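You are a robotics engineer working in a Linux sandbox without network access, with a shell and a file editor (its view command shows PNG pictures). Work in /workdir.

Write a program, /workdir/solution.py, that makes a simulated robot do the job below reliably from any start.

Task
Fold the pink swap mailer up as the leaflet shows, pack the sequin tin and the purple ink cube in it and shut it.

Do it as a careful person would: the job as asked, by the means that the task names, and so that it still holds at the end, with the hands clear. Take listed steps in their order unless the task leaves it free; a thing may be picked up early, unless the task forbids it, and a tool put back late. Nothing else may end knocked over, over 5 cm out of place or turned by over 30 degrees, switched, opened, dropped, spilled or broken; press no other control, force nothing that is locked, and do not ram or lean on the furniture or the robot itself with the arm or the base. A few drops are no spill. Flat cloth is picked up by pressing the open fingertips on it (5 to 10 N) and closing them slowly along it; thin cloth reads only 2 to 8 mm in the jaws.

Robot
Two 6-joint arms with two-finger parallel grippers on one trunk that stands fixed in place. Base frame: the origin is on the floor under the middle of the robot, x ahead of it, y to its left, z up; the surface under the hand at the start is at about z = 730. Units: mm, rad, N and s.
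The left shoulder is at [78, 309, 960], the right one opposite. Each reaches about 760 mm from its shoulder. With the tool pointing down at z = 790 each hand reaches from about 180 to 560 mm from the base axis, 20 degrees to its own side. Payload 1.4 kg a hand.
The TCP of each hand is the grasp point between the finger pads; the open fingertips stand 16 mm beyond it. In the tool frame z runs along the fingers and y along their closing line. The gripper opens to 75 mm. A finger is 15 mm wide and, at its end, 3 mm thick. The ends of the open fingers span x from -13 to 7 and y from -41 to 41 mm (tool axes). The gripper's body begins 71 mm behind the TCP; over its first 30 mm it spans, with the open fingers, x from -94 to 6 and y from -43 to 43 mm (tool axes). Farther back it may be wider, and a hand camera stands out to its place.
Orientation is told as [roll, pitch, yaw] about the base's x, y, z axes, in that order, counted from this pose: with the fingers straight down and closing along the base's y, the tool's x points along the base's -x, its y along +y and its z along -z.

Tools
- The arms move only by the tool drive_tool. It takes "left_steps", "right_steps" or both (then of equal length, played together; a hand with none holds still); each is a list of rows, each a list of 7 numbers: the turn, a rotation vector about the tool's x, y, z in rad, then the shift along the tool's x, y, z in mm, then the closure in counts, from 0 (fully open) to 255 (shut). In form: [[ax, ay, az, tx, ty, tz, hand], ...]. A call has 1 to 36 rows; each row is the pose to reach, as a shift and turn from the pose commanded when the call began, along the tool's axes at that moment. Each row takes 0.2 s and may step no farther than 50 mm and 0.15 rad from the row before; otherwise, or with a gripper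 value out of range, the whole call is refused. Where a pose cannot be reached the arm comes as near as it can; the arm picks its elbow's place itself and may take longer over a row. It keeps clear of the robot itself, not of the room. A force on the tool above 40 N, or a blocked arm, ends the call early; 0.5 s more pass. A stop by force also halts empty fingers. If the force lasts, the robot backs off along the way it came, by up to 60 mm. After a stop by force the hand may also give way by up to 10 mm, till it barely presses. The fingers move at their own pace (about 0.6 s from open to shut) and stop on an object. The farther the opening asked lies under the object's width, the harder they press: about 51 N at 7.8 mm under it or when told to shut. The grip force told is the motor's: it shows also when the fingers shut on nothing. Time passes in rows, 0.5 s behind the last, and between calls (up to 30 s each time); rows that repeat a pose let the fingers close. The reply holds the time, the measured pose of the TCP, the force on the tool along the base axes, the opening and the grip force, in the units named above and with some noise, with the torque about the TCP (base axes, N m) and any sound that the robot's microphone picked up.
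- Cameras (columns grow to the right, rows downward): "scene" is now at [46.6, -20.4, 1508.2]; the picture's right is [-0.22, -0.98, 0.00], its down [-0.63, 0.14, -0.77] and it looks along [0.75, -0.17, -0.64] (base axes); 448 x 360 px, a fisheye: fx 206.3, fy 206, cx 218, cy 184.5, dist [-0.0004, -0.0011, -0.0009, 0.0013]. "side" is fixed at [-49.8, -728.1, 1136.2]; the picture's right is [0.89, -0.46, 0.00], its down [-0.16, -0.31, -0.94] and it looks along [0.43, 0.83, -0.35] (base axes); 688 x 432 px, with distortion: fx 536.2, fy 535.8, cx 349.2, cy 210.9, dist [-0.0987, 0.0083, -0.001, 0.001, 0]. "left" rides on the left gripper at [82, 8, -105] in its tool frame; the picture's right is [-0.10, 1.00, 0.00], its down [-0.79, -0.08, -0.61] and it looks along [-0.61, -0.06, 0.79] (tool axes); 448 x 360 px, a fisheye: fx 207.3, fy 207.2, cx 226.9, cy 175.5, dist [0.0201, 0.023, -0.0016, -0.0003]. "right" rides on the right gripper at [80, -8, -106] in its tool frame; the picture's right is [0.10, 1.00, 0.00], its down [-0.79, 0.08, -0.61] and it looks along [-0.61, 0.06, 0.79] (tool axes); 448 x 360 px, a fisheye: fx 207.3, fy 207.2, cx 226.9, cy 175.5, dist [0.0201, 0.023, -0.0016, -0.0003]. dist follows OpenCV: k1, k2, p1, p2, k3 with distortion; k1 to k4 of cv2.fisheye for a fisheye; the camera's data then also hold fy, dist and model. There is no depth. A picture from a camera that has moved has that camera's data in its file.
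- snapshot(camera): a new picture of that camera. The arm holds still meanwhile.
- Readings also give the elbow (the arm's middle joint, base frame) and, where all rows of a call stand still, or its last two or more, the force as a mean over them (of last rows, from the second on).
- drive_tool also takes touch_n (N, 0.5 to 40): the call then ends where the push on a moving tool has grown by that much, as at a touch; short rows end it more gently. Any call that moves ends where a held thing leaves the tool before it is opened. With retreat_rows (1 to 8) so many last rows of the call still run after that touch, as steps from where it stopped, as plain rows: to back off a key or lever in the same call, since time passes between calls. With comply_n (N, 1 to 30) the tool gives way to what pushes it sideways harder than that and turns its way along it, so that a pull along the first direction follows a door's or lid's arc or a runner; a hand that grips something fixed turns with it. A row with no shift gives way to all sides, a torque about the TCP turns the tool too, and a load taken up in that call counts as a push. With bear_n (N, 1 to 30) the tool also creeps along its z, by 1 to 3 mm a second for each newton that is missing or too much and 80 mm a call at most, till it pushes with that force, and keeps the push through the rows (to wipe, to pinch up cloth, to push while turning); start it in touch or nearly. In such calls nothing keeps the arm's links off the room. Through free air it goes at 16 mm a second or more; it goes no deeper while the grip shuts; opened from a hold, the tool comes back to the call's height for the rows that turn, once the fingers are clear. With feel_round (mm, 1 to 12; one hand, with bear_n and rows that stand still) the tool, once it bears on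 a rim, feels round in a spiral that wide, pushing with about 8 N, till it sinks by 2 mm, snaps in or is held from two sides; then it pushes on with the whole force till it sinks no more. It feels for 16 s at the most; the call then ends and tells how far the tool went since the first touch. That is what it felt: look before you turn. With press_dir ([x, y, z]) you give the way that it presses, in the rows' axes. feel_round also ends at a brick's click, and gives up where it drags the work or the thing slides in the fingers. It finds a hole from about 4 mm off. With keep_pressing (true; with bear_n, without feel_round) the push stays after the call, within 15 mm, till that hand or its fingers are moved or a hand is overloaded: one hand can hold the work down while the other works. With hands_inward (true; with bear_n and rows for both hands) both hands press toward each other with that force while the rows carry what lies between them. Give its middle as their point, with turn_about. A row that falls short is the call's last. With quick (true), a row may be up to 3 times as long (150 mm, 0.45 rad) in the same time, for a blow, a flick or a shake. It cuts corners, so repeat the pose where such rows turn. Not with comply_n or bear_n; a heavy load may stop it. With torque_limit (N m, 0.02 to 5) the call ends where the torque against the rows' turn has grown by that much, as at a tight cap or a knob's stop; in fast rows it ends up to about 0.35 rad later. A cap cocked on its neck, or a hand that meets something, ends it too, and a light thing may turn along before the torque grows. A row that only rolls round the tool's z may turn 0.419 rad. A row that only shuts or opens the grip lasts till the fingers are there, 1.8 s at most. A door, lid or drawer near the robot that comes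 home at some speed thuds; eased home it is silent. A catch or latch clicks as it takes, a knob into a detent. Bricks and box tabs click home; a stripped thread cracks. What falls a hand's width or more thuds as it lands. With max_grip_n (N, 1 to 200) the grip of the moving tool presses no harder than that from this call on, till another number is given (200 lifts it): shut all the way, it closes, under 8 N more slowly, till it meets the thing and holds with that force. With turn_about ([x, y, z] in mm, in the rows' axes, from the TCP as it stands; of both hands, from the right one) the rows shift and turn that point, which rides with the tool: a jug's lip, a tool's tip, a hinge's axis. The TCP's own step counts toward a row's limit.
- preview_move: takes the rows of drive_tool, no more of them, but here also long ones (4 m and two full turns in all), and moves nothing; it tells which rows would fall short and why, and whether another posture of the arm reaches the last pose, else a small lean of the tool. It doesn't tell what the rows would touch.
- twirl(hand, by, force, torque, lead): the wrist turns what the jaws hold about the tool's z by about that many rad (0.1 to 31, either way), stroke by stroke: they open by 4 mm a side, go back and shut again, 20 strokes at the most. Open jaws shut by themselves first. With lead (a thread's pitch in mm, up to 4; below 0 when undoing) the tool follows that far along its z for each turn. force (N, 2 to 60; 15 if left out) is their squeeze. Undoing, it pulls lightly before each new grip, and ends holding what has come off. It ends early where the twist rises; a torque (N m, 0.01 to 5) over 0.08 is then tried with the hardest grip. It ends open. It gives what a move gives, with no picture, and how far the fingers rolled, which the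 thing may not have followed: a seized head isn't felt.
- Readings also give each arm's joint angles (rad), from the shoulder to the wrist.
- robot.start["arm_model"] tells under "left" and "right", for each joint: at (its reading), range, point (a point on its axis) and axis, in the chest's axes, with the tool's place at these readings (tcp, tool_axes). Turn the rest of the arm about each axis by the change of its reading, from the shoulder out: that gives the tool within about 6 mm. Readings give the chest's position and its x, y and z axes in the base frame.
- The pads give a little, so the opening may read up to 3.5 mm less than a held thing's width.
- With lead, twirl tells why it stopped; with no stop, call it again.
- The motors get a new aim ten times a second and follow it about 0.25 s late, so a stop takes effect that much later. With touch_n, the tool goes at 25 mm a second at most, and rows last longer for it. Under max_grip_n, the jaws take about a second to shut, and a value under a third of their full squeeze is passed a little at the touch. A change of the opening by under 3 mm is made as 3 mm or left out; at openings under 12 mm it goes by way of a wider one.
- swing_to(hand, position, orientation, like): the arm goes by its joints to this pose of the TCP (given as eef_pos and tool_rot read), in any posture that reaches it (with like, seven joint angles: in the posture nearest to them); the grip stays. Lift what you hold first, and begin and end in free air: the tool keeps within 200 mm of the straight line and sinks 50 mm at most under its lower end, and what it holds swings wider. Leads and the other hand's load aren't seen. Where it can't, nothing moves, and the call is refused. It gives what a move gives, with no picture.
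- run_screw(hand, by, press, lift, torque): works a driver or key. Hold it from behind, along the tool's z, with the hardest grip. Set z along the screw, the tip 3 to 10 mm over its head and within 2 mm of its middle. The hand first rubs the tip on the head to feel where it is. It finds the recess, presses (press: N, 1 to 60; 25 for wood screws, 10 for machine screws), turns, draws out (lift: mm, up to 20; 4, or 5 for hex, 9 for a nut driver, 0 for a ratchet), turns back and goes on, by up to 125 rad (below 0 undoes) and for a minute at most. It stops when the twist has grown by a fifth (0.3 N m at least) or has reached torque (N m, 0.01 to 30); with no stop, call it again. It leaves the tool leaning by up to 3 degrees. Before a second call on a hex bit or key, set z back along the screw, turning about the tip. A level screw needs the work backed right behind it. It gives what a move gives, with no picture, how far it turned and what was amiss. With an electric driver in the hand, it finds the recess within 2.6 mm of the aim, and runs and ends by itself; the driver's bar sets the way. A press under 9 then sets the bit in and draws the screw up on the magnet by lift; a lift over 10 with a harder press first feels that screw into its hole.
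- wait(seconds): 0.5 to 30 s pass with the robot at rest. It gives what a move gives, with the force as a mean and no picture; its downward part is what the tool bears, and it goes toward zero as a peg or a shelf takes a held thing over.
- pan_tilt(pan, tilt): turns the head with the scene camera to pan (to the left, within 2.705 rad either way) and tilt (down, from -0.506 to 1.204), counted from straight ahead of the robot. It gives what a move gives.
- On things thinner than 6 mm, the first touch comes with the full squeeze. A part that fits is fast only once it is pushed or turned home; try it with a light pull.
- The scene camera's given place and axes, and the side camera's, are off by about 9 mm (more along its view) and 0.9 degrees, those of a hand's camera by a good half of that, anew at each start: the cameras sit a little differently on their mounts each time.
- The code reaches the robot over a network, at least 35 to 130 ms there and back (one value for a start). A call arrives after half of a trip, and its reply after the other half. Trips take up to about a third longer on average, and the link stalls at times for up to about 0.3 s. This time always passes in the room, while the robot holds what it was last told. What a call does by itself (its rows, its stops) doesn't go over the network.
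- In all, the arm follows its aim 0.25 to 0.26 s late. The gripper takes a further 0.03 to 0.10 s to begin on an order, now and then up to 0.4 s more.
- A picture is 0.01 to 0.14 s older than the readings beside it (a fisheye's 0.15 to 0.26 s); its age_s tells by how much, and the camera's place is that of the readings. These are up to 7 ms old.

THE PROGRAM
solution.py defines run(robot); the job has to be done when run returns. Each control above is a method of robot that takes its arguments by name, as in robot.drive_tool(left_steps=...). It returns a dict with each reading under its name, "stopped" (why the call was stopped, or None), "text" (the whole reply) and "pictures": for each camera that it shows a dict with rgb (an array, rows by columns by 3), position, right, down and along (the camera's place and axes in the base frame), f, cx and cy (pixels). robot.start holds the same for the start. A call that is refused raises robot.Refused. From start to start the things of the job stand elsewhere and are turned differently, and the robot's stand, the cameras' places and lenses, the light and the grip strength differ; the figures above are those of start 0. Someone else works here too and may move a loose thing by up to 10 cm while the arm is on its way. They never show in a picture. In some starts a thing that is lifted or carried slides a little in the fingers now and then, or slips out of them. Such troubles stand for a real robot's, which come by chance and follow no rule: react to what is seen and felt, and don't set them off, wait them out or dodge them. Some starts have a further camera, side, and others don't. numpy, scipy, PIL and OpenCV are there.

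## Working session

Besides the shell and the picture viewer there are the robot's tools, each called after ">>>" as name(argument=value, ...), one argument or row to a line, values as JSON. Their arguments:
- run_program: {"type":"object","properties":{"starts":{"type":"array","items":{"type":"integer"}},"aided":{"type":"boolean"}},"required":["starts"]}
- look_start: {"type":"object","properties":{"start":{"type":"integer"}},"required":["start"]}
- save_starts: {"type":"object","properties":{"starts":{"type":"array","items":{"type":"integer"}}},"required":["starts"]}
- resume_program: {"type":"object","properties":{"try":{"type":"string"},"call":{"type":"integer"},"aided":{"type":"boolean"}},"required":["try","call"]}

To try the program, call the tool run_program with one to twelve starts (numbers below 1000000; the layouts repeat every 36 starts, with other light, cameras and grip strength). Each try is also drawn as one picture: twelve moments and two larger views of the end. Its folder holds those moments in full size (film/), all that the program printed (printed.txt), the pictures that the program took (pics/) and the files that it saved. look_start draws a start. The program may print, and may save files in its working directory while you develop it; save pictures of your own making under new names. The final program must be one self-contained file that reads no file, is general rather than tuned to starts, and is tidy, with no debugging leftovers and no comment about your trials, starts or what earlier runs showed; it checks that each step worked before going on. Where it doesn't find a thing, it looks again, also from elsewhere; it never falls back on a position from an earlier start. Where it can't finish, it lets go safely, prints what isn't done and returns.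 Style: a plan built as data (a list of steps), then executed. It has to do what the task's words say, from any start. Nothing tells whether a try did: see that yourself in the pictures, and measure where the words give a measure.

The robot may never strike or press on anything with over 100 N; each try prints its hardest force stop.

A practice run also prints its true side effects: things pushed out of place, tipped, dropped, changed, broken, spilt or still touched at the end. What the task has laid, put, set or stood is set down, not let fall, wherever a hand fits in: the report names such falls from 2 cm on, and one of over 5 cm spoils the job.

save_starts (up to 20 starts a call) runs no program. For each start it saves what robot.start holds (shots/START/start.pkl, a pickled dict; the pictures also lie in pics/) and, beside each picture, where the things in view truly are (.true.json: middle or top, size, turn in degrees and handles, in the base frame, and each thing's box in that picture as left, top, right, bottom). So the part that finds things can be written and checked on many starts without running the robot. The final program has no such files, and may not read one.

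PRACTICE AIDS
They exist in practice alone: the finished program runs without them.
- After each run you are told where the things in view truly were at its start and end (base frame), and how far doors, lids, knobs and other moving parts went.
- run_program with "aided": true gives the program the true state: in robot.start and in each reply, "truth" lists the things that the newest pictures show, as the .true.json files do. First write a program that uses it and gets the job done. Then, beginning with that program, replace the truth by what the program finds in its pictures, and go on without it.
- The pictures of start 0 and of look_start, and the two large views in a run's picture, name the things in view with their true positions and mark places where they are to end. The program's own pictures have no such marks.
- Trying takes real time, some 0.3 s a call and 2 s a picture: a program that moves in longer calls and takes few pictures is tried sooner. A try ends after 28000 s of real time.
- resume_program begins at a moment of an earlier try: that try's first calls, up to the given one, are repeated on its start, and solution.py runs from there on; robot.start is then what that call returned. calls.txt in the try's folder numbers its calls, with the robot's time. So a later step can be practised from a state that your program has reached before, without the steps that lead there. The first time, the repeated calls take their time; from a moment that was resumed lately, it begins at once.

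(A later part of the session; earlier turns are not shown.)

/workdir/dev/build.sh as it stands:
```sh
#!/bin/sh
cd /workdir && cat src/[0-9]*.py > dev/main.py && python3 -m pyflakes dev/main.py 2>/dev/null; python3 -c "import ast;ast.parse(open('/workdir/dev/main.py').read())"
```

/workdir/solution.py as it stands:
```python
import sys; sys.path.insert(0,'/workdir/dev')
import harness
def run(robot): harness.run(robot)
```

```bash
cd /workdir && sh dev/build.sh && cp dev/main.py dev/sol_093.py && cp dev/main.py solution.py && wc -l solution.py && python3 -m pyflakes solution.py 2>&1 | head; grep -h TIGHT runs/093*/log.txt | head -20; ls runs | tail -5
```

```text
1811 solution.py
python3.13: No module named pyflakes
247 TIGHT fold_ear:1463 l thing start 250 min 5 end 5
203 TIGHT fold_ear:1463 r back start 283 min -7 end -7
203 TIGHT fold_ear:1463 r card start 260 min 5 end 5
236 TIGHT fold_ear:1463 l card start 264 min 4 end 4
250 TIGHT straighten_back:1478 l back start 148 min 3 end 3
256 TIGHT roll_side:1499 l back start 3 min 3 end 141
451 TIGHT bend_lid:1633 r back start 283 min -10 end -10
459 TIGHT retire:1036 r back start -9 min -9 end 283
472 TIGHT lower_lid:1664 r back start 102 min -8 end -8
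199 TIGHT fold_ear:1463 r back start 301 min 3 end 3
199 TIGHT fold_ear:1463 r card start 262 min 5 end 5
232 TIGHT fold_ear:1463 l card start 263 min 4 end 5
243 TIGHT fold_ear:1463 l back start 235 min -18 end -18
246 TIGHT fold_ear:1467 l back start 2 min 2 end 98
257 TIGHT straighten_back:1478 l back start 98 min -16 end -16
263 TIGHT roll_side:1499 l back start -16 min -16 end 77
204 TIGHT fold_ear:1463 r card start 259 min 4 end 5
237 TIGHT fold_ear:1463 l card start 264 min 2 end 3
211 TIGHT fold_ear:1463 r card start 258 min 4 end 5
244 TIGHT fold_ear:1463 l card start 263 min 3 end 3
093_start73
093_start75
093_start77
093_start96
093_start99
```

```bash
cd /workdir && sed -n 1,420p solution.py
```

```text
"""Folds a flat mailer into a box, packs a tin and an ink cube in it and shuts it.

The arms are soft and their readings are off, so one running estimate (Belief) holds the errors
of both arms and of the head camera together with the mailer's place and its 16 crease angles,
and every picture refines it. The job itself is the list PLAN at the end of this file.

Lengths are in mm, forces in N, joint angles in rad and all other angles in degrees. The mailer's
own frame lies under the middle of its base: x to its right, y to its back (the lid's side), z up.
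"""
import itertools
from collections import namedtuple
from functools import lru_cache, partial

import cv2
import numpy as np
from scipy.optimize import least_squares
from scipy.spatial.transform import Rotation

HANDS = ("left", "right")
SIDE = {"left": -1, "right": 1}
TABLE = 730.0
X, Y, Z = np.eye(3)
CELL = 5  # of the map of the table
GROUND = np.stack(np.broadcast_arrays(np.arange(100, 900, CELL)[:, None], np.arange(-650, 650, CELL), TABLE), -1)


class Trouble(Exception):
    """A step cannot go on as it was meant to."""


def first(choices, lack):
    for choice in choices:
        return choice
    raise Trouble(lack)


# ---------------------------------------------------------------- geometry

def pose(place=(0, 0, 0), axes=np.eye(3)):
    T = np.eye(4)
    T[:3, :3], T[:3, 3] = axes, place
    return T


def inv(T):
    return pose(-T[:3, :3].T @ T[:3, 3], T[:3, :3].T)


def apply(T, points):
    return np.asarray(points, float) @ T[:3, :3].T + T[:3, 3]


def spin(vector):
    return cv2.Rodrigues(np.asarray(vector, float))[0]


def turn(axis, degrees):
    return spin(axis * np.radians(degrees))


def rotvec(R):
    return Rotation.from_matrix(R).as_rotvec()


def blend(A, B, t):
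    axes = spin(t * rotvec(B[:3, :3] @ A[:3, :3].T)) @ A[:3, :3]
    return pose(A[:3, 3] + t * (B[:3, 3] - A[:3, 3]), axes)


def on_table(x, y, yaw=0):
    return pose((x, y, TABLE), turn(Z, yaw))


def cell(points):
    """The rows and columns of the table's map in which the points lie."""
    index = np.round((np.asarray(points)[..., :2] - GROUND[0, 0, :2]) / CELL).astype(int)
    return tuple(np.clip(index, 0, np.subtract(GROUND.shape[:2], 1)).T)


def cs(degrees):
    return np.array([np.cos(np.radians(degrees)), np.sin(np.radians(degrees))])


def heading(v):
    return np.degrees(np.arctan2(v[1], v[0]))


def wrap(degrees, period=360):
    return (degrees + period / 2) % period - period / 2


def norm(v):
    return np.linalg.norm(v, axis=-1)


def unit(v):
    return v / (norm(v)[..., None] + 1e-12)


# ---------------------------------------------------------------- the arms

SHOULDER = {"left": np.array([60., 300, 960]), "right": np.array([60., -300, 960])}
LINKS = np.array([(0, 0, 0), (20, 0, 0), (0, 0, 264), (-60, 0, 245), (0, 0, 74), (0, 0, 0), (44, 0, 166.)])
AXES = np.array([Z, Y, Y, Y, X, Z, 0 * Z])
LIMITS = np.array([(-2.5, 2.5), (-1.536, 2.059), (.035, 3.054), (-1.536, 1.536), (-1.536, 1.536), (-2.059, 2.059)])
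MID_POSTURE = np.array([0, .7, 1.4, .7, 0, 0, 0])
STIFFNESS = np.array([80, 80, 80, 10, 10, 10]) * 1000.  # of the joints, N mm per rad
SWAY = np.array([500, 450, 350, 250, 200, 100])  # about how far each joint moves the hand, mm per rad
NO_ERROR = np.zeros((7, 8))  # for each joint and the tool: a turn, a shift, a gain and a sag
TIP = np.array([1.25, 0, 16])  # middle of the fingers' end, in the tool frame

# Balls (x, y, z, radius) that cover the arm, by the index of the frame that carries them.
BALLS = {index: np.array(balls, float) for index, balls in {
    6: [(1, 0, 10, 7), (-6, 0, -14, 13), (-20, 0, -45, 24), (-6, 32, -78, 10), (-6, -32, -78, 10),
        (-86, 33, -78, 11), (-86, -33, -78, 11), (-44, 0, -85, 32), (-44, 0, -120, 33), (-44, 0, -155, 33),
        (10, 0, -120, 10), (35, 0, -120, 7), (60, 0, -120, 7), (88, 0, -118, 20)],
    3: [(-3, 12, 9, 39), (-3, -12, 9, 39), (-72, 12, 55, 22), (-72, -12, 55, 22), (-72, 12, 89, 22),
        (-72, -12, 89, 22), (-35, 0, 57, 31)],
    2: [(-48, 0, 196, 34), (-46, 0, 145, 34), (-34, 0, 87, 40), (-8, 0, 31, 36)],
    1: [(0, 0, z, 38) for z in (60, 110, 160, 210, 264)]}.items()}
RADII = np.concatenate([balls[:, 3] for balls in BALLS.values()])
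BEHIND_PALM = slice(7, None)


def arm_frames(hand, q, error=NO_ERROR):
    """The frames of the six joints and of the tool."""
    q = np.append(q, 0)
    bend = q - MID_POSTURE
    angles = q + error[:, 6] * bend + error[:, 7] * bend ** 2 / 2
    T, frames = pose(SHOULDER[hand]), []
    for link, axis, angle, e in zip(LINKS, AXES, angles, error):
        T = T @ pose(link + e[3:6], spin(e[:3]) @ spin(axis * angle))
        frames.append(T)
    return frames


def joints_for(hand, T):
    """The joint angles that read as tool pose T, and how far they are from the nearest limit."""
    R = T[:3, :3]
    wrist = T[:3, 3] - R @ LINKS[6] - SHOULDER[hand]
    swing = np.arctan2(wrist[1], wrist[0])
    out, across, up = spin(-swing * Z) @ R
    pitch = np.arctan2(out[2], up[2]) % (2 * np.pi)
    r = np.hypot(*wrist[:2]) - LINKS[1, 0] - LINKS[4, 2] * np.sin(pitch)
    z = wrist[2] - LINKS[4, 2] * np.cos(pitch)
    upper, fore = norm(LINKS[2:4])
    cosine = (r * r + z * z - upper ** 2 - fore ** 2) / (2 * upper * fore)
    bend = np.arccos(np.clip(cosine, -1, 1))
    lift = np.arctan2(r, z) - np.arctan2(fore * np.sin(bend), upper + fore * np.cos(bend))
    elbow = bend + np.arctan2(-LINKS[3, 0], LINKS[3, 2])
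    q = np.array([swing, lift, elbow, pitch - lift - elbow, -np.arcsin(np.clip(across[2], -1, 1)),
                  np.arctan2(across[0], across[1])])
    return q, min(*(q - LIMITS[:, 0]), *(LIMITS[:, 1] - q), bend - .2 - max(cosine - 1, 0))


def levers(frames, point):
    """How the point moves with each joint (6 x 3)."""
    F = np.array(frames[:6])
    return np.cross(np.einsum("jab,jb->ja", F[:, :3, :3], AXES[:6]), point - F[:, :3, 3])


def error_jacobian(frames, q):
    """How the tool turns and shifts with each of the arm's errors (6 x 56)."""
    J = np.zeros((6, 7, 8))
    for j, (F, bend) in enumerate(zip(frames, np.append(q, 0) - MID_POSTURE)):
        before = frames[j - 1][:3, :3] if j else np.eye(3)
        axis, reach = F[:3, :3] @ AXES[j], frames[-1][:3, 3] - F[:3, 3]
        J[:3, j, :3], J[3:, j, :3], J[3:, j, 3:6] = before, np.cross(before.T, reach).T, before
        J[:, j, 6:] = np.outer(np.r_[axis, np.cross(axis, reach)], [bend, bend ** 2 / 2])
    return J.reshape(6, -1)


def error_spread():
    spread = np.tile([.0067] * 3 + [.9] * 3 + [.008, .0055], (7, 1))
    spread[:, :3] = np.hypot(spread[:, :3], AXES * np.radians([1.5, 2, 2, 4, 4, 5, 0])[:, None])
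    spread[0, 3:6], spread[6, :3], spread[6, 3:6] = 8, .01, 3
    return spread.ravel()


def arm_balls(frames):
    return np.vstack([apply(frames[index], balls[:, :3]) for index, balls in BALLS.items()])


def gap_between(a, b, fingers=True):
    """Between two arms. The robot's own guard, which goes by the readings, does not count finger against finger."""
    gaps = norm(a[:, None] - b) - RADII - RADII[:, None]
    return gaps.min() if fingers else min(gaps[3:].min(), gaps[:, 3:].min())


def gap_to_pedestal(balls):
    beyond = balls[:, ::2] - (164, 865)
    return (norm(np.maximum(beyond, 0)) + np.minimum(beyond.max(1), 0) - RADII).min()


@lru_cache(None)
def gripper_parts(gap):
    """Points on the two fingers and on the palm, in the tool frame."""
    finger = np.array([(x, min(gap / 2 + y, max(43, gap / 2 + 12)), 16 - back)
                       for back in (0, 6, 12, 20, 28, 38, 48, 58, 68, 78)
                       for x in np.linspace(-4 - .95 * back, 6.5, 2 + back // 12)
                       for y in (0, np.interp(back, (0, 28, 68, 87), (2.4, 7.5, 24, 28)))])
    palm = np.array([(x, y, z) for x in np.linspace(-94, 8, 8) for y in np.linspace(-46, 46, 8) for z in (-66, -88)])
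    return finger, finger * (1, -1, 1), np.vstack([palm, [(-20, -36, -140), (-20, 36, -140)]])


# ---------------------------------------------------------------- the mailer

Panel = namedtuple("Panel", "name parent hinge outline")


def cut_panels():
    """The panels as they lie in the flat blank, each after the one that it hangs on."""
    def mirrored(points):
        return [(-x, y) for x, y in points[::-1]]

    middle = [("base", None, (0, 0), [(80.8, -51), (80.8, 51)]),
              ("front", "base", (0, -51), [(4.5, -89), (10.3, -95), (11, -98.7), (78.5, -98.7), (78.5, -51)]),
              ("back", "base", (0, 51), [(78.5, 51), (78.5, 99)]),
              ("lid", "back", (0, 99), [(72.3, 99), (72.3, 198.5)]),
              ("tuck", "lid", (0, 198.5), [(67.8, 198.5), (67.8, 218), (65.2, 227.9), (58, 236.5), (46, 240.4)])]
    panels = [Panel(name, parent, hinge, half + mirrored(half)) for name, parent, hinge, half in middle]
    ear = [(78.5, 53), (121, 53), (124.4, 57), (124.4, 82), (100, 96), (78.5, 97.5)]
    wing = [(72.3, 101), (85.3, 106), (93, 113.1), (99.6, 121.7), (105.3, 130.8), (111.6, 143), (111.6, 180),
            (72.3, 193.5)]
    inner = [(133.7, -48.7), (179, -45.8), (179, -11), (181.5, -8), (181.5, 8), (179, 11), (179, 45.8), (133.7, 48.7)]
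    for side, sign in SIDE.items():
        for name, parent, hinge, outline in (
                ("front_ear", "front", 78.5, [(x, -y) for x, y in ear[::-1]]),
                ("back_ear", "back", 78.5, ear),
                ("wing", "lid", 72.3, wing),
                ("outer", "base", 80.8, [(80.8, -52.3), (128.8, -52.3), (128.8, 52.3), (80.8, 52.3)]),
                ("top", side + "_outer", 128.8, [(128.8, -49), (133.7, -49), (133.7, 49), (128.8, 49)]),
                ("inner", side + "_top", 133.7, inner)):
            outline = outline if sign > 0 else mirrored(outline)
            panels.append(Panel(f"{side}_{name}", parent, (sign * hinge, 0), outline))
    return panels


class Card:
    """The shape of the mailer: where its panels, faces and edges are for given crease angles."""

    def __init__(self):
        panels = cut_panels()
        self.names = [panel.name for panel in panels]
        self.parents = [0] + [self.names.index(panel.parent) for panel in panels[1:]]
        self.hinges = np.array([(*panel.hinge, 0) for panel in panels], float)
        self.axes = np.cross(unit(self.hinges), Z)
        self.moves_with = np.eye(len(panels))
        self.labels = np.full((1000, 1000), -1, np.int16)
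        self.sides = np.tile([0, 0, 1e3], (len(panels), 12, 1))
        self.rims, marks = [], []
        for k, panel in enumerate(panels):
            self.moves_with[k] = np.maximum(self.moves_with[k], self.moves_with[self.parents[k]])
            outline = np.array(panel.outline, float)
            cv2.fillPoly(self.labels, [np.int32(np.round(2 * outline + 500))], k)
            hull = cv2.convexHull(np.float32(outline))[:, 0]
            outward = unit(np.roll(hull, -1, 0) - hull)[:, ::-1] * (1, -1)
            self.sides[k, :len(hull)] = np.c_[outward, (outward * hull).sum(1)]
            rim = []
            for a, b in zip(outline, np.roll(outline, -1, 0)):
                rim += [(*p, 0) for p in np.linspace(a, b, int(norm(b - a) / 15) + 2)[:-1]]
                count = int(norm(b - a) / 6)
                marks += [(k, *(a + (b - a) * (i + .5) / count), 0, *unit(b - a), 0) for i in range(count)]
            self.rims.append(np.array(rim))
        marks = np.array(marks)
        owner, parents = marks[:, 0].astype(int), np.array(self.parents)
        beside = self.label_at(marks[:, 1:4] + 1.5 * np.cross(marks[:, 4:], Z))
        keep = (beside <= 0) | (parents[beside] != owner)
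        self.owner, self.marks, self.along = owner[keep], marks[keep, 1:4], marks[keep, 4:]
        self.on_crease = (beside == parents[owner])[keep]

    def label_at(self, flat):
        cell = np.clip(np.nan_to_num(2 * flat[..., :2] + 500.5), 0, 999).astype(int)
        return self.labels[cell[..., 1], cell[..., 0]]

    def frames(self, box, angles):
        """For each panel, the motion from the flat blank to the base frame."""
        frames = [box @ pose(.75 * Z)]
        for parent, hinge, axis, angle in zip(self.parents[1:], self.hinges[1:], self.axes[1:], angles):
            R = turn(axis, angle)
            frames.append(frames[parent] @ pose(hinge - R @ hinge, R))
        return np.array(frames)

    @staticmethod
    def flatten(frames, points):
        return (points - frames[:, None, :3, 3]) @ frames[:, :3, :3]

    def distances(self, frames, points):
        """From each panel to each point."""
        flat = self.flatten(frames, points)
        beside = (flat[..., :2] @ self.sides[..., :2].transpose(0, 2, 1) - self.sides[:, None, :, 2]).max(2)
        return np.hypot(np.maximum(beside, 0), flat[..., 2])

    def hides(self, frames, points, eye):
        flat, eye = self.flatten(frames, points), self.flatten(frames, eye[None])
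        share = flat[..., 2] / (flat[..., 2] - eye[..., 2] + 1e-9)
        hit = self.label_at(flat + share[..., None] * (eye - flat)) == np.arange(len(frames))[:, None]
        return (hit & (share > 0) & (share < 1) & (abs(flat[..., 2]) > .9)).any(0)


CARD = Card()
CREASES = CARD.names[1:]
MIDDLE, SWEEP = 40 * Y, 205  # the circle that holds the flat blank


# ---------------------------------------------------------------- pictures

Edges = namedtuple("Edges", "panel point pixel normal outer")
# Tints, as weights for the logarithms of red, green and blue.
RED, ROSY, PURPLE, TEAL = np.float32([(1, 0, 0), (.6, -1, .4), (0, -1, 1), (-1, .3, .7)])


def sample(image, pixels):
    pixels = np.float32(pixels)
    return cv2.remap(image, pixels[..., 0], pixels[..., 1], cv2.INTER_LINEAR)


def distance_to(cells):
    return CELL * cv2.distanceTransform(np.uint8(~cells), cv2.DIST_L2, 5).clip(0, 1e3)


class View:
    """One picture from a fisheye camera. T is where that camera is believed to have been."""

    def __init__(self, name, data, q=None):
        self.name, self.q, self.rgb = name, q, data["rgb"]
        self.focal, self.centre = np.array([data["f"], data["fy"]]), np.array([data["cx"], data["cy"]])
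        self.lens = np.r_[np.asarray(data["dist"])[::-1], 1]
        axes = Rotation.from_matrix(np.column_stack([data["right"], data["down"], data["along"]])).as_matrix()
        self.T = self.told = pose(data["position"], axes)
        self.smooth = cv2.GaussianBlur(np.float32(self.rgb), (0, 0), .7)
        red, green, blue = cv2.split(self.smooth)
        self.layers = cv2.merge([red, .6 * red + .4 * blue - green])
        self.logs = np.log(self.smooth + 12)
        self.pink = np.clip((np.minimum(self.logs @ ROSY, self.logs @ PURPLE + .25) - .05) / .1, -1, 1)
        self.pink *= np.minimum(self.smooth.max(2) / 30, 1)
        rows, columns = np.indices(red.shape)
        in_lens = np.hypot(columns - self.centre[0], rows - self.centre[1]) < 1.1 * self.focal[0]
        glare = cv2.morphologyEx(np.uint8((red > 248) & (green > 232)), cv2.MORPH_OPEN, np.ones((5, 5)))
        self.known = np.float32(in_lens & (glare == 0))

    def project(self, points, T=None):
        local = apply(inv(self.T if T is None else T), points)
        angle = np.minimum(np.arctan2(norm(local[..., :2]), local[..., 2]), 2)
        return self.centre + self.focal * unit(local[..., :2]) * (angle * np.polyval(self.lens, angle ** 2))[..., None]

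    def hide_arm(self, frames, gap, own):
        """Marks the pixels that an arm covers as telling nothing."""
        for part in gripper_parts(round(gap)):
            points = apply(frames[-1], part)
            if apply(inv(self.T), points)[:, 2].min() > 0:
                hull = cv2.convexHull(np.int32(self.project(points)))
                cv2.fillPoly(self.known, [hull], 0)
                cv2.polylines(self.known, [hull], True, 0, 3 if own else 5)
        if not own:
            balls = arm_balls(frames)[BEHIND_PALM]
            for ball, pixel, radius in zip(apply(inv(self.T), balls), self.project(balls), RADII[BEHIND_PALM]):
                size = self.focal[0] * (radius + 8) / norm(ball)
                if ball[2] > 0:
                    cv2.circle(self.known, (int(pixel[0]), int(pixel[1])), int(size), 0, -1)

    def silhouette(self, frames):
        mask = np.zeros(self.pink.shape, np.uint8)
        pixels = np.int32(16 * self.project(np.vstack([apply(F, rim) for F, rim in zip(frames, CARD.rims)])))
        for rim in np.split(pixels, np.cumsum([len(rim) for rim in CARD.rims])[:-1]):
            if norm(rim / 16 - self.centre).min() < 1.2 * self.focal[0]:
                cv2.fillPoly(mask, [rim], 255, shift=4)
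        return mask

    def edges(self, frames, angles, mask):
        """The points on the card's rims and bent creases that this picture should show."""
        F, eye = frames[CARD.owner], self.T[:3, 3]
        point = np.einsum("nab,nb->na", F[:, :3, :3], CARD.marks) + F[:, :3, 3]
        point += .5 * F[:, :3, 2] * np.sign(((eye - point) * F[:, :3, 2]).sum(1))[:, None]
        pixel = self.project(point)
        along = self.project(point + np.einsum("nab,nb->na", F[:, :3, :3], CARD.along)) - pixel
        normal = unit(along)[:, ::-1] * (1, -1)
        flanks = pixel[:, None] + np.array([-2.5, 2.5])[:, None] * normal[:, None]
        card = sample(mask, flanks) > 127
        keep = (card.any(1) & (sample(self.known, flanks).min(1) > .9) & ~CARD.hides(frames, point, eye)
                & ~(CARD.on_crease & (abs(angles[CARD.owner - 1]) < 30)))
        normal[~card[:, 0]] *= -1
        return Edges(CARD.owner[keep], point[keep], pixel[keep], normal[keep], ~card.all(1)[keep])

    def seek(self, edges, reach):
        """For each edge point: how far off the edge shows within its reach (pixels), and how plainly (0 to 1)."""
        reach = np.broadcast_to(reach, len(edges.pixel))[:, None]
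        steps = np.arange(-np.ceil(reach.max()) - 2, np.ceil(reach.max()) + 2.1, .5)
        spots = edges.pixel[:, None] + steps[:, None] * edges.normal[:, None]
        values, pink, known = sample(self.layers, spots), sample(self.pink, spots), sample(self.known, spots)
        drop = values[:, 1:-5] - values[:, 5:-1]
        inner = abs(drop[..., 0]) / (values[:, 3:-3, 0].mean(1, keepdims=True) + 20) / .2
        outer = drop[..., 1] / (values[:, :-6, 0] + 20) / .1 * (pink[:, :-6] > -.3) * (pink[:, 6:] < .8)
        strength = np.where(edges.outer[:, None], outer, inner) * (known[:, :-6] * known[:, 6:] > .9)
        before, here, after = strength[:, :-2], strength[:, 1:-1], strength[:, 2:]
        offset = steps[4:-4] + np.clip(.25 * (after - before) / (2 * here - before - after + 1e-6), -.25, .25)
        plain = np.minimum(here, 1) * (here >= before) * (here >= after) * (abs(offset) <= reach)
        best = np.arange(len(plain)), (plain * (1 - .5 * (offset / reach) ** 2)).argmax(1)
        return offset[best], plain[best]

    def likeness(self, frames, angles):
        """How well the mailer in that shape explains this picture."""
        mask = self.silhouette(frames)
        pixels_per_mm = self.focal[0] / max(norm(frames[0, :3, 3] - self.T[:3, 3]), 170)
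        score = float((self.pink * self.known)[mask > 0].sum()) / (40 * pixels_per_mm)
        edges = self.edges(frames, angles, mask)
        if len(edges.pixel):
            offset, plain = self.seek(edges, 3)
            score += pixels_per_mm * (plain * (1 - offset ** 2 / 14) - .35).sum()
        return score

    def slopes(self, points, normals):
        """How far each point's picture moves along its normal for a shift along x, y and z."""
        moved = self.project(points[:, None] + .1 * np.eye(3)) - self.project(points)[:, None]
        return 10 * (moved * normals[:, None]).sum(2)


def camera_mount(view, pictures, mount, gap):
    """Where a hand camera truly sits, from the outline of its own open fingers in the mean of its pictures."""
    marks = []
```

>>> run_program(
  starts=[1008,1045,1082,1119,1156,1193,1230,1267,1304,1341,1378,1415],
)

```text
start 1008: the program ran to its end; ended at 973 s after 513 calls; force stops 0; side effects: none; picture: runs/094_start1008/film.png
truly, at the start (base frame, mm): pink swap mailer middle [412.0, -37.0, 731.0], turned 48.0 degrees; sequin tin middle [276.0, -311.0, 739.0], turned 41.0 degrees; pink swap mailer inside top [409.0, -35.0, 732.0], turned 48.0 degrees; purple ink cube middle [468.0, 210.0, 739.0], turned -111.0 degrees; teal pennant middle [282.0, 485.0, 738.0], turned -90.0 degrees; pink swap mailer left inner wall middle [307.0, -153.0, 731.0], turned to -0.0 degrees (shut 90.0, open 0.0); purple pennant middle [352.0, 460.0, 738.0], turned -90.0 degrees; pink swap mailer left wall top middle [324.0, -134.0, 731.0], turned to -0.0 degrees (shut 90.0, open 0.0); pink swap mailer left outer wall middle [342.0, -115.0, 731.0], turned to -0.0 degrees (shut 90.0, open 0.0); pink swap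 mailer left back ear middle [291.0, -62.0, 731.0], turned to 0.0 degrees (shut 90.0, open 0.0); yellow pennant middle [352.0, 535.0, 738.0], turned -90.0 degrees; pink swap mailer left front ear middle [399.0, -161.0, 731.0], turned to -0.0 degrees (shut 90.0, open 0.0); pink pennant middle [282.0, 585.0, 738.0], turned -90.0 degrees; beige release board middle [387.0, 532.0, 732.0], turned -90.0 degrees; letter r sticker middle [422.0, 485.0, 738.0], turned -90.0 degrees; pink swap mailer left lid wing middle [240.0, -2.0, 731.0], turned to 0.0 degrees (shut 90.0, open 0.0)
truly, at the end (base frame, mm): pink swap mailer middle [422.0, 4.0, 731.0], turned -97.0 degrees; sequin tin middle [413.0, -22.0, 741.0], turned 110.0 degrees; pink swap mailer inside top [426.0, 3.0, 732.0], turned -97.0 degrees; purple ink cube middle [419.0, 29.0, 741.0], turned -97.0 degrees; purple pennant middle [352.0, 460.0, 738.0], turned -90.0 degrees; teal pennant middle [282.0, 485.0, 738.0], turned -90.0 degrees; yellow pennant middle [352.0, 535.0, 738.0], turned -90.0 degrees; letter r sticker middle [422.0, 485.0, 738.0], turned -90.0 degrees; beige release board middle [387.0, 532.0, 732.0], turned -90.0 degrees; pink pennant middle [282.0, 585.0, 738.0], turned -90.0 degrees; letter t sticker middle [492.0, 460.0, 738.0], turned -90.0 degrees; letter c sticker middle [422.0, 585.0, 738.0], turned -90.0 degrees; letter u sticker middle [492.0, 535.0, 738.0], turned -90.0 degrees; pink swap mailer left wall top middle [431.0, 82.0, 779.0], turned to 88.3 degrees (shut 90.0, open 0.0); pink swap mailer left front ear middle [401.0, 85.0, 754.0], turned to 89.4 degrees (shut 90.0, open 0.0); pink swap mailer right wall top middle [412.0, -75.0, 779.0], turned to 88.8 degrees (shut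 90.0, open 0.0)
truly, parts that move: pink swap mailer left inner wall turns from 90 (shut) to 0 (open) degrees: -0 at the start, -0.9 to 108.1 on the way, 90.8 at the end; pink swap mailer left wall top turns from 90 (shut) to 0 (open) degrees: -0 at the start, -1 to 102.3 on the way, 88.3 at the end; pink swap mailer left outer wall turns from 90 (shut) to 0 (open) degrees: -0 at the start, -0 to 90.4 on the way, 89.4 at the end; pink swap mailer left back ear turns from 90 (shut) to 0 (open) degrees: 0 at the start, -59.9 to 146.5 on the way, 89.4 at the end; pink swap mailer left front ear turns from 90 (shut) to 0 (open) degrees: -0 at the start, -0 to 156.1 on the way, 89.4 at the end; pink swap mailer left lid wing turns from 90 (shut) to 0 (open) degrees: 0 at the start, 0 to 167.5 on the way, 98 at the end; pink swap mailer right outer wall turns from 90 (shut) to 0 (open) degrees: -0 at the start, -0 to 90.5 on the way, 89.4 at the end; pink swap mailer back wall turns from 90 (shut) to 0 (open) degrees: -0 at the start, -0.1 to 157.4 on the way, 91.4 at the end
The mailer is folded, packed and shut.

start 1045: the program ran to its end; ended at 41 s after 37 calls; force stops 0; side effects: none; picture: runs/094_start1045/film.png
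truly, at the start (base frame, mm): pink swap mailer middle [507.0, -92.0, 731.0], turned -25.0 degrees; sequin tin middle [376.0, -281.0, 739.0], turned -133.0 degrees; pink swap mailer inside top [509.0, -88.0, 732.0], turned -25.0 degrees; purple ink cube middle [418.0, 294.0, 739.0], turned -170.0 degrees; pink swap mailer left front ear middle [385.0, -116.0, 731.0], turned to -0.0 degrees (shut 90.0, open 0.0); pink swap mailer front wall middle [475.0, -160.0, 731.0], turned to 0.0 degrees (shut 90.0, open 0.0); pink swap mailer left outer wall middle [412.0, -47.0, 731.0], turned to -0.0 degrees (shut 90.0, open 0.0); pink swap mailer left wall top middle [388.0, -36.0, 731.0], turned to -0.0 degrees (shut 90.0, open 0.0); pink swap mailer left inner wall middle [365.0, -25.0, 731.0], turned to -0.0 degrees (shut 90.0, open 0.0); pink swap mailer right front ear middle [566.0, -201.0, 731.0], turned to -0.0 degrees (shut 90.0, open 0.0); pink swap mailer left back ear middle [447.0, 17.0, 731.0], turned to 0.0 degrees (shut 90.0, open 0.0); pink swap mailer right outer wall middle [602.0, -137.0, 731.0], turned to -0.0 degrees (shut 90.0, open 0.0); pink swap mailer back wall middle [539.0, -24.0, 731.0], turned to -0.0 degrees (shut 90.0, open 0.0); pink swap mailer right wall top middle [626.0, -148.0, 731.0], turned to -0.0 degrees (shut 90.0, open 0.0); pink swap mailer left lid wing middle [490.0, 83.0, 731.0], turned to 0.0 degrees (shut 90.0, open 0.0); pink swap mailer right inner wall middle [649.0, -159.0, 731.0], turned to -0.0 degrees (shut 90.0, open 0.0)
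truly, at the end (base frame, mm): pink swap mailer middle [507.0, -92.0, 731.0], turned -25.0 degrees; sequin tin middle [376.0, -281.0, 739.0], turned -133.0 degrees; pink swap mailer inside top [509.0, -88.0, 732.0], turned -25.0 degrees; purple ink cube middle [418.0, 294.0, 739.0], turned -170.0 degrees; teal pennant middle [382.0, 535.0, 738.0], turned -90.0 degrees; purple pennant middle [452.0, 510.0, 738.0], turned -90.0 degrees; yellow pennant middle [452.0, 585.0, 738.0], turned -90.0 degrees; pink pennant middle [382.0, 635.0, 738.0], turned -90.0 degrees; letter r sticker middle [522.0, 535.0, 738.0], turned -90.0 degrees; beige release board middle [487.0, 582.0, 732.0], turned -90.0 degrees; pink swap mailer left front ear middle [385.0, -116.0, 731.0], turned to -0.0 degrees (shut 90.0, open 0.0); pink swap mailer front wall middle [475.0, -160.0, 731.0], turned to 0.0 degrees (shut 90.0, open 0.0); letter t sticker middle [592.0, 510.0, 738.0], turned -90.0 degrees; letter c sticker middle [522.0, 635.0, 738.0], turned -90.0 degrees; pink swap mailer right front ear middle [566.0, -201.0, 731.0], turned to -0.0 degrees (shut 90.0, open 0.0); letter u sticker middle [592.0, 585.0, 738.0], turned -90.0 degrees
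truly, parts that move: pink swap mailer left front ear turns from 90 (shut) to 0 (open) degrees: -0 at the start, -0 to -0 on the way, -0 at the end; pink swap mailer front wall turns from 90 (shut) to 0 (open) degrees: 0 at the start, 0 to 0 on the way, 0 at the end; pink swap mailer left outer wall turns from 90 (shut) to 0 (open) degrees: -0 at the start, -0 to -0 on the way, -0 at the end; pink swap mailer left wall top turns from 90 (shut) to 0 (open) degrees: -0 at the start, -0 to -0 on the way, -0 at the end; pink swap mailer left inner wall turns from 90 (shut) to 0 (open) degrees: -0 at the start, -0 to -0 on the way, -0 at the end; pink swap mailer right front ear turns from 90 (shut) to 0 (open) degrees: -0 at the start, -0 to -0 on the way, -0 at the end; pink swap mailer left back ear turns from 90 (shut) to 0 (open) degrees: 0 at the start, 0 to 0 on the way, 0 at the end; pink swap mailer right outer wall turns from 90 (shut) to 0 (open) degrees: -0 at the start, -0 to -0 on the way, -0 at the end
find the mailer: the mailer is not seen well enough
choose a place to work: the mailer is not seen well enough
choose a place to work: the mailer is not seen well enough
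choose a place to work: the mailer is not seen well enough
Not done: choose a place to work; stand the ink cube aside; stand the sequin tin aside; lay the blank out; calibrate the left arm at the bench; calibrate the right arm at the bench; crease the front wall; crease the back wall; raise the back wall; raise the front wall and turn it to the robot; fold the right back ear in; fold the right front ear in; fold the left back ear in; fold the left front ear in; roll the left side wall over and lock it; roll the right side wall over and lock it; fold the right wing; fold the left wing; fold the tuck flap; make room in front of the mailer; pack the sequin tin; pack the ink cube; bend the lid forward; shut the lid

start 1082: the program ran to its end; ended at 947 s after 501 calls; force stops 0; side effects: none; picture: runs/094_start1082/film.png
truly, at the start (base frame, mm): pink swap mailer middle [389.0, 27.0, 731.0], turned -57.0 degrees; sequin tin middle [431.0, -280.0, 739.0], turned 89.0 degrees; pink swap mailer inside top [393.0, 29.0, 732.0], turned -57.0 degrees; purple ink cube middle [520.0, 297.0, 739.0], turned 111.0 degrees; pink pennant middle [332.0, 585.0, 738.0], turned -90.0 degrees; teal pennant middle [332.0, 485.0, 738.0], turned -90.0 degrees; pink swap mailer right front ear middle [381.0, -97.0, 731.0], turned to -0.0 degrees (shut 90.0, open 0.0); yellow pennant middle [402.0, 535.0, 738.0], turned -90.0 degrees; pink swap mailer front wall middle [326.0, -14.0, 731.0], turned to 0.0 degrees (shut 90.0, open 0.0); purple pennant middle [402.0, 460.0, 738.0], turned -90.0 degrees; beige release board middle [437.0, 532.0, 732.0], turned -90.0 degrees; pink swap mailer right outer wall middle [446.0, -62.0, 731.0], turned to -0.0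 degrees (shut 90.0, open 0.0); pink swap mailer right wall top middle [460.0, -84.0, 731.0], turned to -0.0 degrees (shut 90.0, open 0.0); letter c sticker middle [472.0, 585.0, 738.0], turned -90.0 degrees; pink swap mailer right inner wall middle [474.0, -106.0, 731.0], turned to -0.0 degrees (shut 90.0, open 0.0); letter r sticker middle [472.0, 485.0, 738.0], turned -90.0 degrees
truly, at the end (base frame, mm): pink swap mailer middle [420.0, 14.0, 731.0], turned -95.0 degrees; sequin tin middle [409.0, -9.0, 741.0], turned 82.0 degrees; pink swap mailer inside top [424.0, 14.0, 732.0], turned -95.0 degrees; purple ink cube middle [416.0, 39.0, 741.0], turned 85.0 degrees; teal pennant middle [332.0, 485.0, 738.0], turned -90.0 degrees; purple pennant middle [402.0, 460.0, 738.0], turned -90.0 degrees; yellow pennant middle [402.0, 535.0, 738.0], turned -90.0 degrees; pink pennant middle [332.0, 585.0, 738.0], turned -90.0 degrees; letter r sticker middle [472.0, 485.0, 738.0], turned -90.0 degrees; beige release board middle [437.0, 532.0, 732.0], turned -90.0 degrees; letter c sticker middle [472.0, 585.0, 738.0], turned -90.0 degrees; letter t sticker middle [542.0, 460.0, 738.0], turned -90.0 degrees; letter u sticker middle [542.0, 535.0, 738.0], turned -90.0 degrees; pink swap mailer left front ear middle [397.0, 95.0, 754.0], turned to 89.4 degrees (shut 90.0, open 0.0); pink swap mailer left wall top middle [427.0, 93.0, 779.0], turned to 89.5 degrees (shut 90.0, open 0.0); pink swap mailer left outer wall middle [427.0, 95.0, 755.0], turned to 89.4 degrees (shut 90.0, open 0.0)
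truly, parts that move: pink swap mailer right front ear turns from 90 (shut) to 0 (open) degrees: -0 at the start, -0.3 to 155.6 on the way, 89.4 at the end; pink swap mailer front wall turns from 90 (shut) to 0 (open) degrees: 0 at the start, 0 to 90.8 on the way, 89.1 at the end; pink swap mailer right outer wall turns from 90 (shut) to 0 (open) degrees: -0 at the start, -0 to 90.4 on the way, 89.4 at the end; pink swap mailer right wall top turns from 90 (shut) to 0 (open) degrees: -0 at the start, -0 to 102.8 on the way, 87.8 at the end; pink swap mailer right inner wall turns from 90 (shut) to 0 (open) degrees: -0 at the start, -0 to 108.9 on the way, 91.3 at the end; pink swap mailer left front ear turns from 90 (shut) to 0 (open) degrees: -0 at the start, -0 to 155.1 on the way, 89.4 at the end; pink swap mailer left inner wall turns from 90 (shut) to 0 (open) degrees: -0 at the start, -0.3 to 104.5 on the way, 89.6 at the end; pink swap mailer left wall top turns from 90 (shut) to 0 (open) degrees: -0 at the start, -0.1 to 102.6 on the way, 89.5 at the end
The mailer is folded, packed and shut.

start 1119: the program ran to its end; ended at 1036 s after 549 calls; force stops 0; side effects: none; picture: runs/094_start1119/film.png
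truly, at the start (base frame, mm): pink swap mailer middle [379.0, 140.0, 731.0], turned 154.0 degrees; sequin tin middle [322.0, -252.0, 739.0], turned 106.0 degrees; pink swap mailer inside top [377.0, 137.0, 732.0], turned 154.0 degrees; purple ink cube middle [318.0, 309.0, 739.0], turned -180.0 degrees; pink swap mailer tuck flap middle [284.0, -57.0, 731.0], turned to -0.0 degrees (shut 90.0, open 0.0); pink swap mailer lid middle [315.0, 6.0, 731.0], turned to -0.0 degrees (shut 90.0, open 0.0); pink swap mailer right lid wing middle [233.0, 44.0, 731.0], turned to 0.0 degrees (shut 90.0, open 0.0); pink swap mailer back wall middle [347.0, 73.0, 731.0], turned to -0.0 degrees (shut 90.0, open 0.0); pink swap mailer left lid wing middle [395.0, -34.0, 731.0], turned to 0.0 degrees (shut 90.0, open 0.0); pink swap mailer right back ear middle [257.0, 118.0, 731.0], turned to 0.0 degrees (shut 90.0, open 0.0); pink swap mailer left back ear middle [438.0, 31.0, 731.0], turned to 0.0 degrees (shut 90.0, open 0.0); pink swap mailer right outer wall middle [285.0, 186.0, 731.0], turned to -0.0 degrees (shut 90.0, open 0.0); pink swap mailer right front ear middle [321.0, 250.0, 731.0], turned to -0.0 degrees (shut 90.0, open 0.0); pink swap mailer right wall top middle [261.0, 197.0, 731.0], turned to -0.0 degrees (shut 90.0, open 0.0); pink swap mailer right inner wall middle [238.0, 209.0, 731.0], turned to -0.0 degrees (shut 90.0, open 0.0); pink swap mailer left outer wall middle [474.0, 95.0, 731.0], turned to -0.0 degrees (shut 90.0, open 0.0)
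truly, at the end (base frame, mm): pink swap mailer middle [420.0, 8.0, 731.0], turned -92.0 degrees; sequin tin middle [414.0, -18.0, 741.0], turned 124.0 degrees; pink swap mailer inside top [424.0, 8.0, 732.0], turned -92.0 degrees; purple ink cube middle [418.0, 33.0, 741.0], turned 88.0 degrees; teal pennant middle [332.0, 535.0, 738.0], turned -90.0 degrees; purple pennant middle [402.0, 510.0, 738.0], turned -90.0 degrees; yellow pennant middle [402.0, 585.0, 738.0], turned -90.0 degrees; letter r sticker middle [472.0, 535.0, 738.0], turned -90.0 degrees; beige release board middle [437.0, 582.0, 732.0], turned -90.0 degrees; pink pennant middle [332.0, 635.0, 738.0], turned -90.0 degrees; letter t sticker middle [542.0, 510.0, 738.0], turned -90.0 degrees; letter c sticker middle [472.0, 635.0, 738.0], turned -90.0 degrees; letter u sticker middle [542.0, 585.0, 738.0], turned -90.0 degrees; pink swap mailer left wall top middle [423.0, 87.0, 779.0], turned to 88.3 degrees (shut 90.0, open 0.0); pink swap mailer left front ear middle [393.0, 88.0, 754.0], turned to 89.4 degrees (shut 90.0, open 0.0); pink swap mailer left outer wall middle [423.0, 89.0, 755.0], turned to 89.4 degrees (shut 90.0, open 0.0)
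truly, parts that move: pink swap mailer tuck flap turns from 90 (shut) to 0 (open) degrees: -0 at the start, -10 to 123 on the way, 88.6 at the end; pink swap mailer lid turns from 90 (shut) to 0 (open) degrees: -0 at the start, -37.8 to 90.9 on the way, 90.9 at the end; pink swap mailer right lid wing turns from 90 (shut) to 0 (open) degrees: 0 at the start, 0 to 162.9 on the way, 95.3 at the end; pink swap mailer back wall turns from 90 (shut) to 0 (open) degrees: -0 at the start, -0.1 to 158.4 on the way, 91.5 at the end; pink swap mailer left lid wing turns from 90 (shut) to 0 (open) degrees: 0 at the start, 0 to 166.6 on the way, 97.6 at the end; pink swap mailer right back ear turns from 90 (shut) to 0 (open) degrees: 0 at the start, -57.3 to 147.6 on the way, 89.4 at the end; pink swap mailer left back ear turns from 90 (shut) to 0 (open) degrees: 0 at the start, -63.4 to 148.4 on the way, 89.4 at the end; pink swap mailer right outer wall turns from 90 (shut) to 0 (open) degrees: -0 at the start, -0 to 90.5 on the way, 89.4 at the end
pack the sequin tin: stopped in row 5 (right hand): the held thing left the tool; the commanded pose is now the measured one
The mailer is folded, packed and shut.

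start 1156: the program ran to its end; ended at 980 s after 525 calls; force stops 0; side effects: none; picture: runs/094_start1156/film.png
truly, at the start (base frame, mm): pink swap mailer middle [432.0, -82.0, 731.0], turned -164.0 degrees; sequin tin middle [594.0, -280.0, 739.0], turned 173.0 degrees; pink swap mailer inside top [433.0, -86.0, 732.0], turned -164.0 degrees; purple ink cube middle [531.0, 227.0, 739.0], turned 149.0 degrees; teal pennant middle [382.0, 435.0, 738.0], turned -90.0 degrees; pink pennant middle [382.0, 535.0, 738.0], turned -90.0 degrees; purple pennant middle [452.0, 410.0, 738.0], turned -90.0 degrees; yellow pennant middle [452.0, 485.0, 738.0], turned -90.0 degrees; beige release board middle [487.0, 482.0, 732.0], turned -90.0 degrees; letter r sticker middle [522.0, 435.0, 738.0], turned -90.0 degrees; letter c sticker middle [522.0, 535.0, 738.0], turned -90.0 degrees; pink swap mailer right lid wing middle [387.0, -251.0, 731.0], turned to 0.0 degrees (shut 90.0, open 0.0); letter u sticker middle [592.0, 485.0, 738.0], turned -90.0 degrees; letter t sticker middle [592.0, 410.0, 738.0], turned -90.0 degrees; pink swap mailer tuck flap middle [492.0, -293.0, 731.0], turned to -0.0 degrees (shut 90.0, open 0.0); pink swap mailer right back ear middle [356.0, -180.0, 731.0], turned to 0.0 degrees (shut 90.0, open 0.0)
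truly, at the end (base frame, mm): pink swap mailer middle [423.0, 11.0, 731.0], turned -96.0 degrees; sequin tin middle [411.0, -17.0, 741.0], turned 163.0 degrees; pink swap mailer inside top [427.0, 10.0, 732.0], turned -96.0 degrees; purple ink cube middle [426.0, 34.0, 741.0], turned 173.0 degrees; teal pennant middle [382.0, 435.0, 738.0], turned -90.0 degrees; purple pennant middle [452.0, 410.0, 738.0], turned -90.0 degrees; pink pennant middle [382.0, 535.0, 738.0], turned -90.0 degrees; yellow pennant middle [452.0, 485.0, 738.0], turned -90.0 degrees; beige release board middle [487.0, 482.0, 732.0], turned -90.0 degrees; letter r sticker middle [522.0, 435.0, 738.0], turned -90.0 degrees; letter c sticker middle [522.0, 535.0, 738.0], turned -90.0 degrees; letter t sticker middle [592.0, 410.0, 738.0], turned -90.0 degrees; letter u sticker middle [592.0, 485.0, 738.0], turned -90.0 degrees; pink swap mailer left wall top middle [431.0, 89.0, 779.0], turned to 88.1 degrees (shut 90.0, open 0.0); pink swap mailer left front ear middle [401.0, 92.0, 754.0], turned to 89.4 degrees (shut 90.0, open 0.0); pink swap mailer left outer wall middle [431.0, 91.0, 755.0], turned to 89.4 degrees (shut 90.0, open 0.0)
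truly, parts that move: pink swap mailer right lid wing turns from 90 (shut) to 0 (open) degrees: 0 at the start, 0 to 164.4 on the way, 96.1 at the end; pink swap mailer tuck flap turns from 90 (shut) to 0 (open) degrees: -0 at the start, -10.3 to 120.2 on the way, 88.6 at the end; pink swap mailer right back ear turns from 90 (shut) to 0 (open) degrees: 0 at the start, -57 to 147.8 on the way, 89.4 at the end; pink swap mailer lid turns from 90 (shut) to 0 (open) degrees: -0 at the start, -33 to 90.9 on the way, 90.9 at the end; pink swap mailer right inner wall turns from 90 (shut) to 0 (open) degrees: -0 at the start, -0 to 107.2 on the way, 91 at the end; pink swap mailer right wall top turns from 90 (shut) to 0 (open) degrees: -0 at the start, -0 to 103.1 on the way, 88.1 at the end; pink swap mailer back wall turns from 90 (shut) to 0 (open) degrees: -0 at the start, -0.3 to 157 on the way, 91.4 at the end; pink swap mailer right outer wall turns from 90 (shut) to 0 (open) degrees: -0 at the start, -0 to 90.4 on the way, 89.4 at the end
The mailer is folded, packed and shut.

start 1193: the program ran to its end; ended at 942 s after 509 calls; force stops 0; side effects: none; picture: runs/094_start1193/film.png
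truly, at the start (base frame, mm): pink swap mailer middle [443.0, -74.0, 731.0], turned 110.0 degrees; sequin tin middle [592.0, -319.0, 739.0], turned -104.0 degrees; pink swap mailer inside top [439.0, -76.0, 732.0], turned 110.0 degrees; purple ink cube middle [372.0, 326.0, 739.0], turned 123.0 degrees; pink swap mailer right inner wall middle [388.0, 73.0, 731.0], turned to 0.0 degrees (shut 90.0, open 0.0); pink swap mailer right wall top middle [397.0, 49.0, 731.0], turned to 0.0 degrees (shut 90.0, open 0.0); pink swap mailer right back ear middle [339.0, -6.0, 731.0], turned to 0.0 degrees (shut 90.0, open 0.0); pink swap mailer right outer wall middle [406.0, 24.0, 731.0], turned to -0.0 degrees (shut 90.0, open 0.0); pink swap mailer right lid wing middle [270.0, -43.0, 731.0], turned to 0.0 degrees (shut 90.0, open 0.0); pink swap mailer right front ear middle [477.0, 46.0, 731.0], turned to -0.0 degrees (shut 90.0, open 0.0); pink swap mailer back wall middle [373.0, -100.0, 731.0], turned to -0.0 degrees (shut 90.0, open 0.0); pink swap mailer lid middle [304.0, -126.0, 731.0], turned to -0.0 degrees (shut 90.0, open 0.0); pink swap mailer front wall middle [513.0, -48.0, 731.0], turned to 0.0 degrees (shut 90.0, open 0.0); pink swap mailer tuck flap middle [237.0, -151.0, 731.0], turned to -0.0 degrees (shut 90.0, open 0.0); pink swap mailer left lid wing middle [333.0, -211.0, 731.0], turned to 0.0 degrees (shut 90.0, open 0.0); pink swap mailer left back ear middle [409.0, -194.0, 731.0], turned to 0.0 degrees (shut 90.0, open 0.0)
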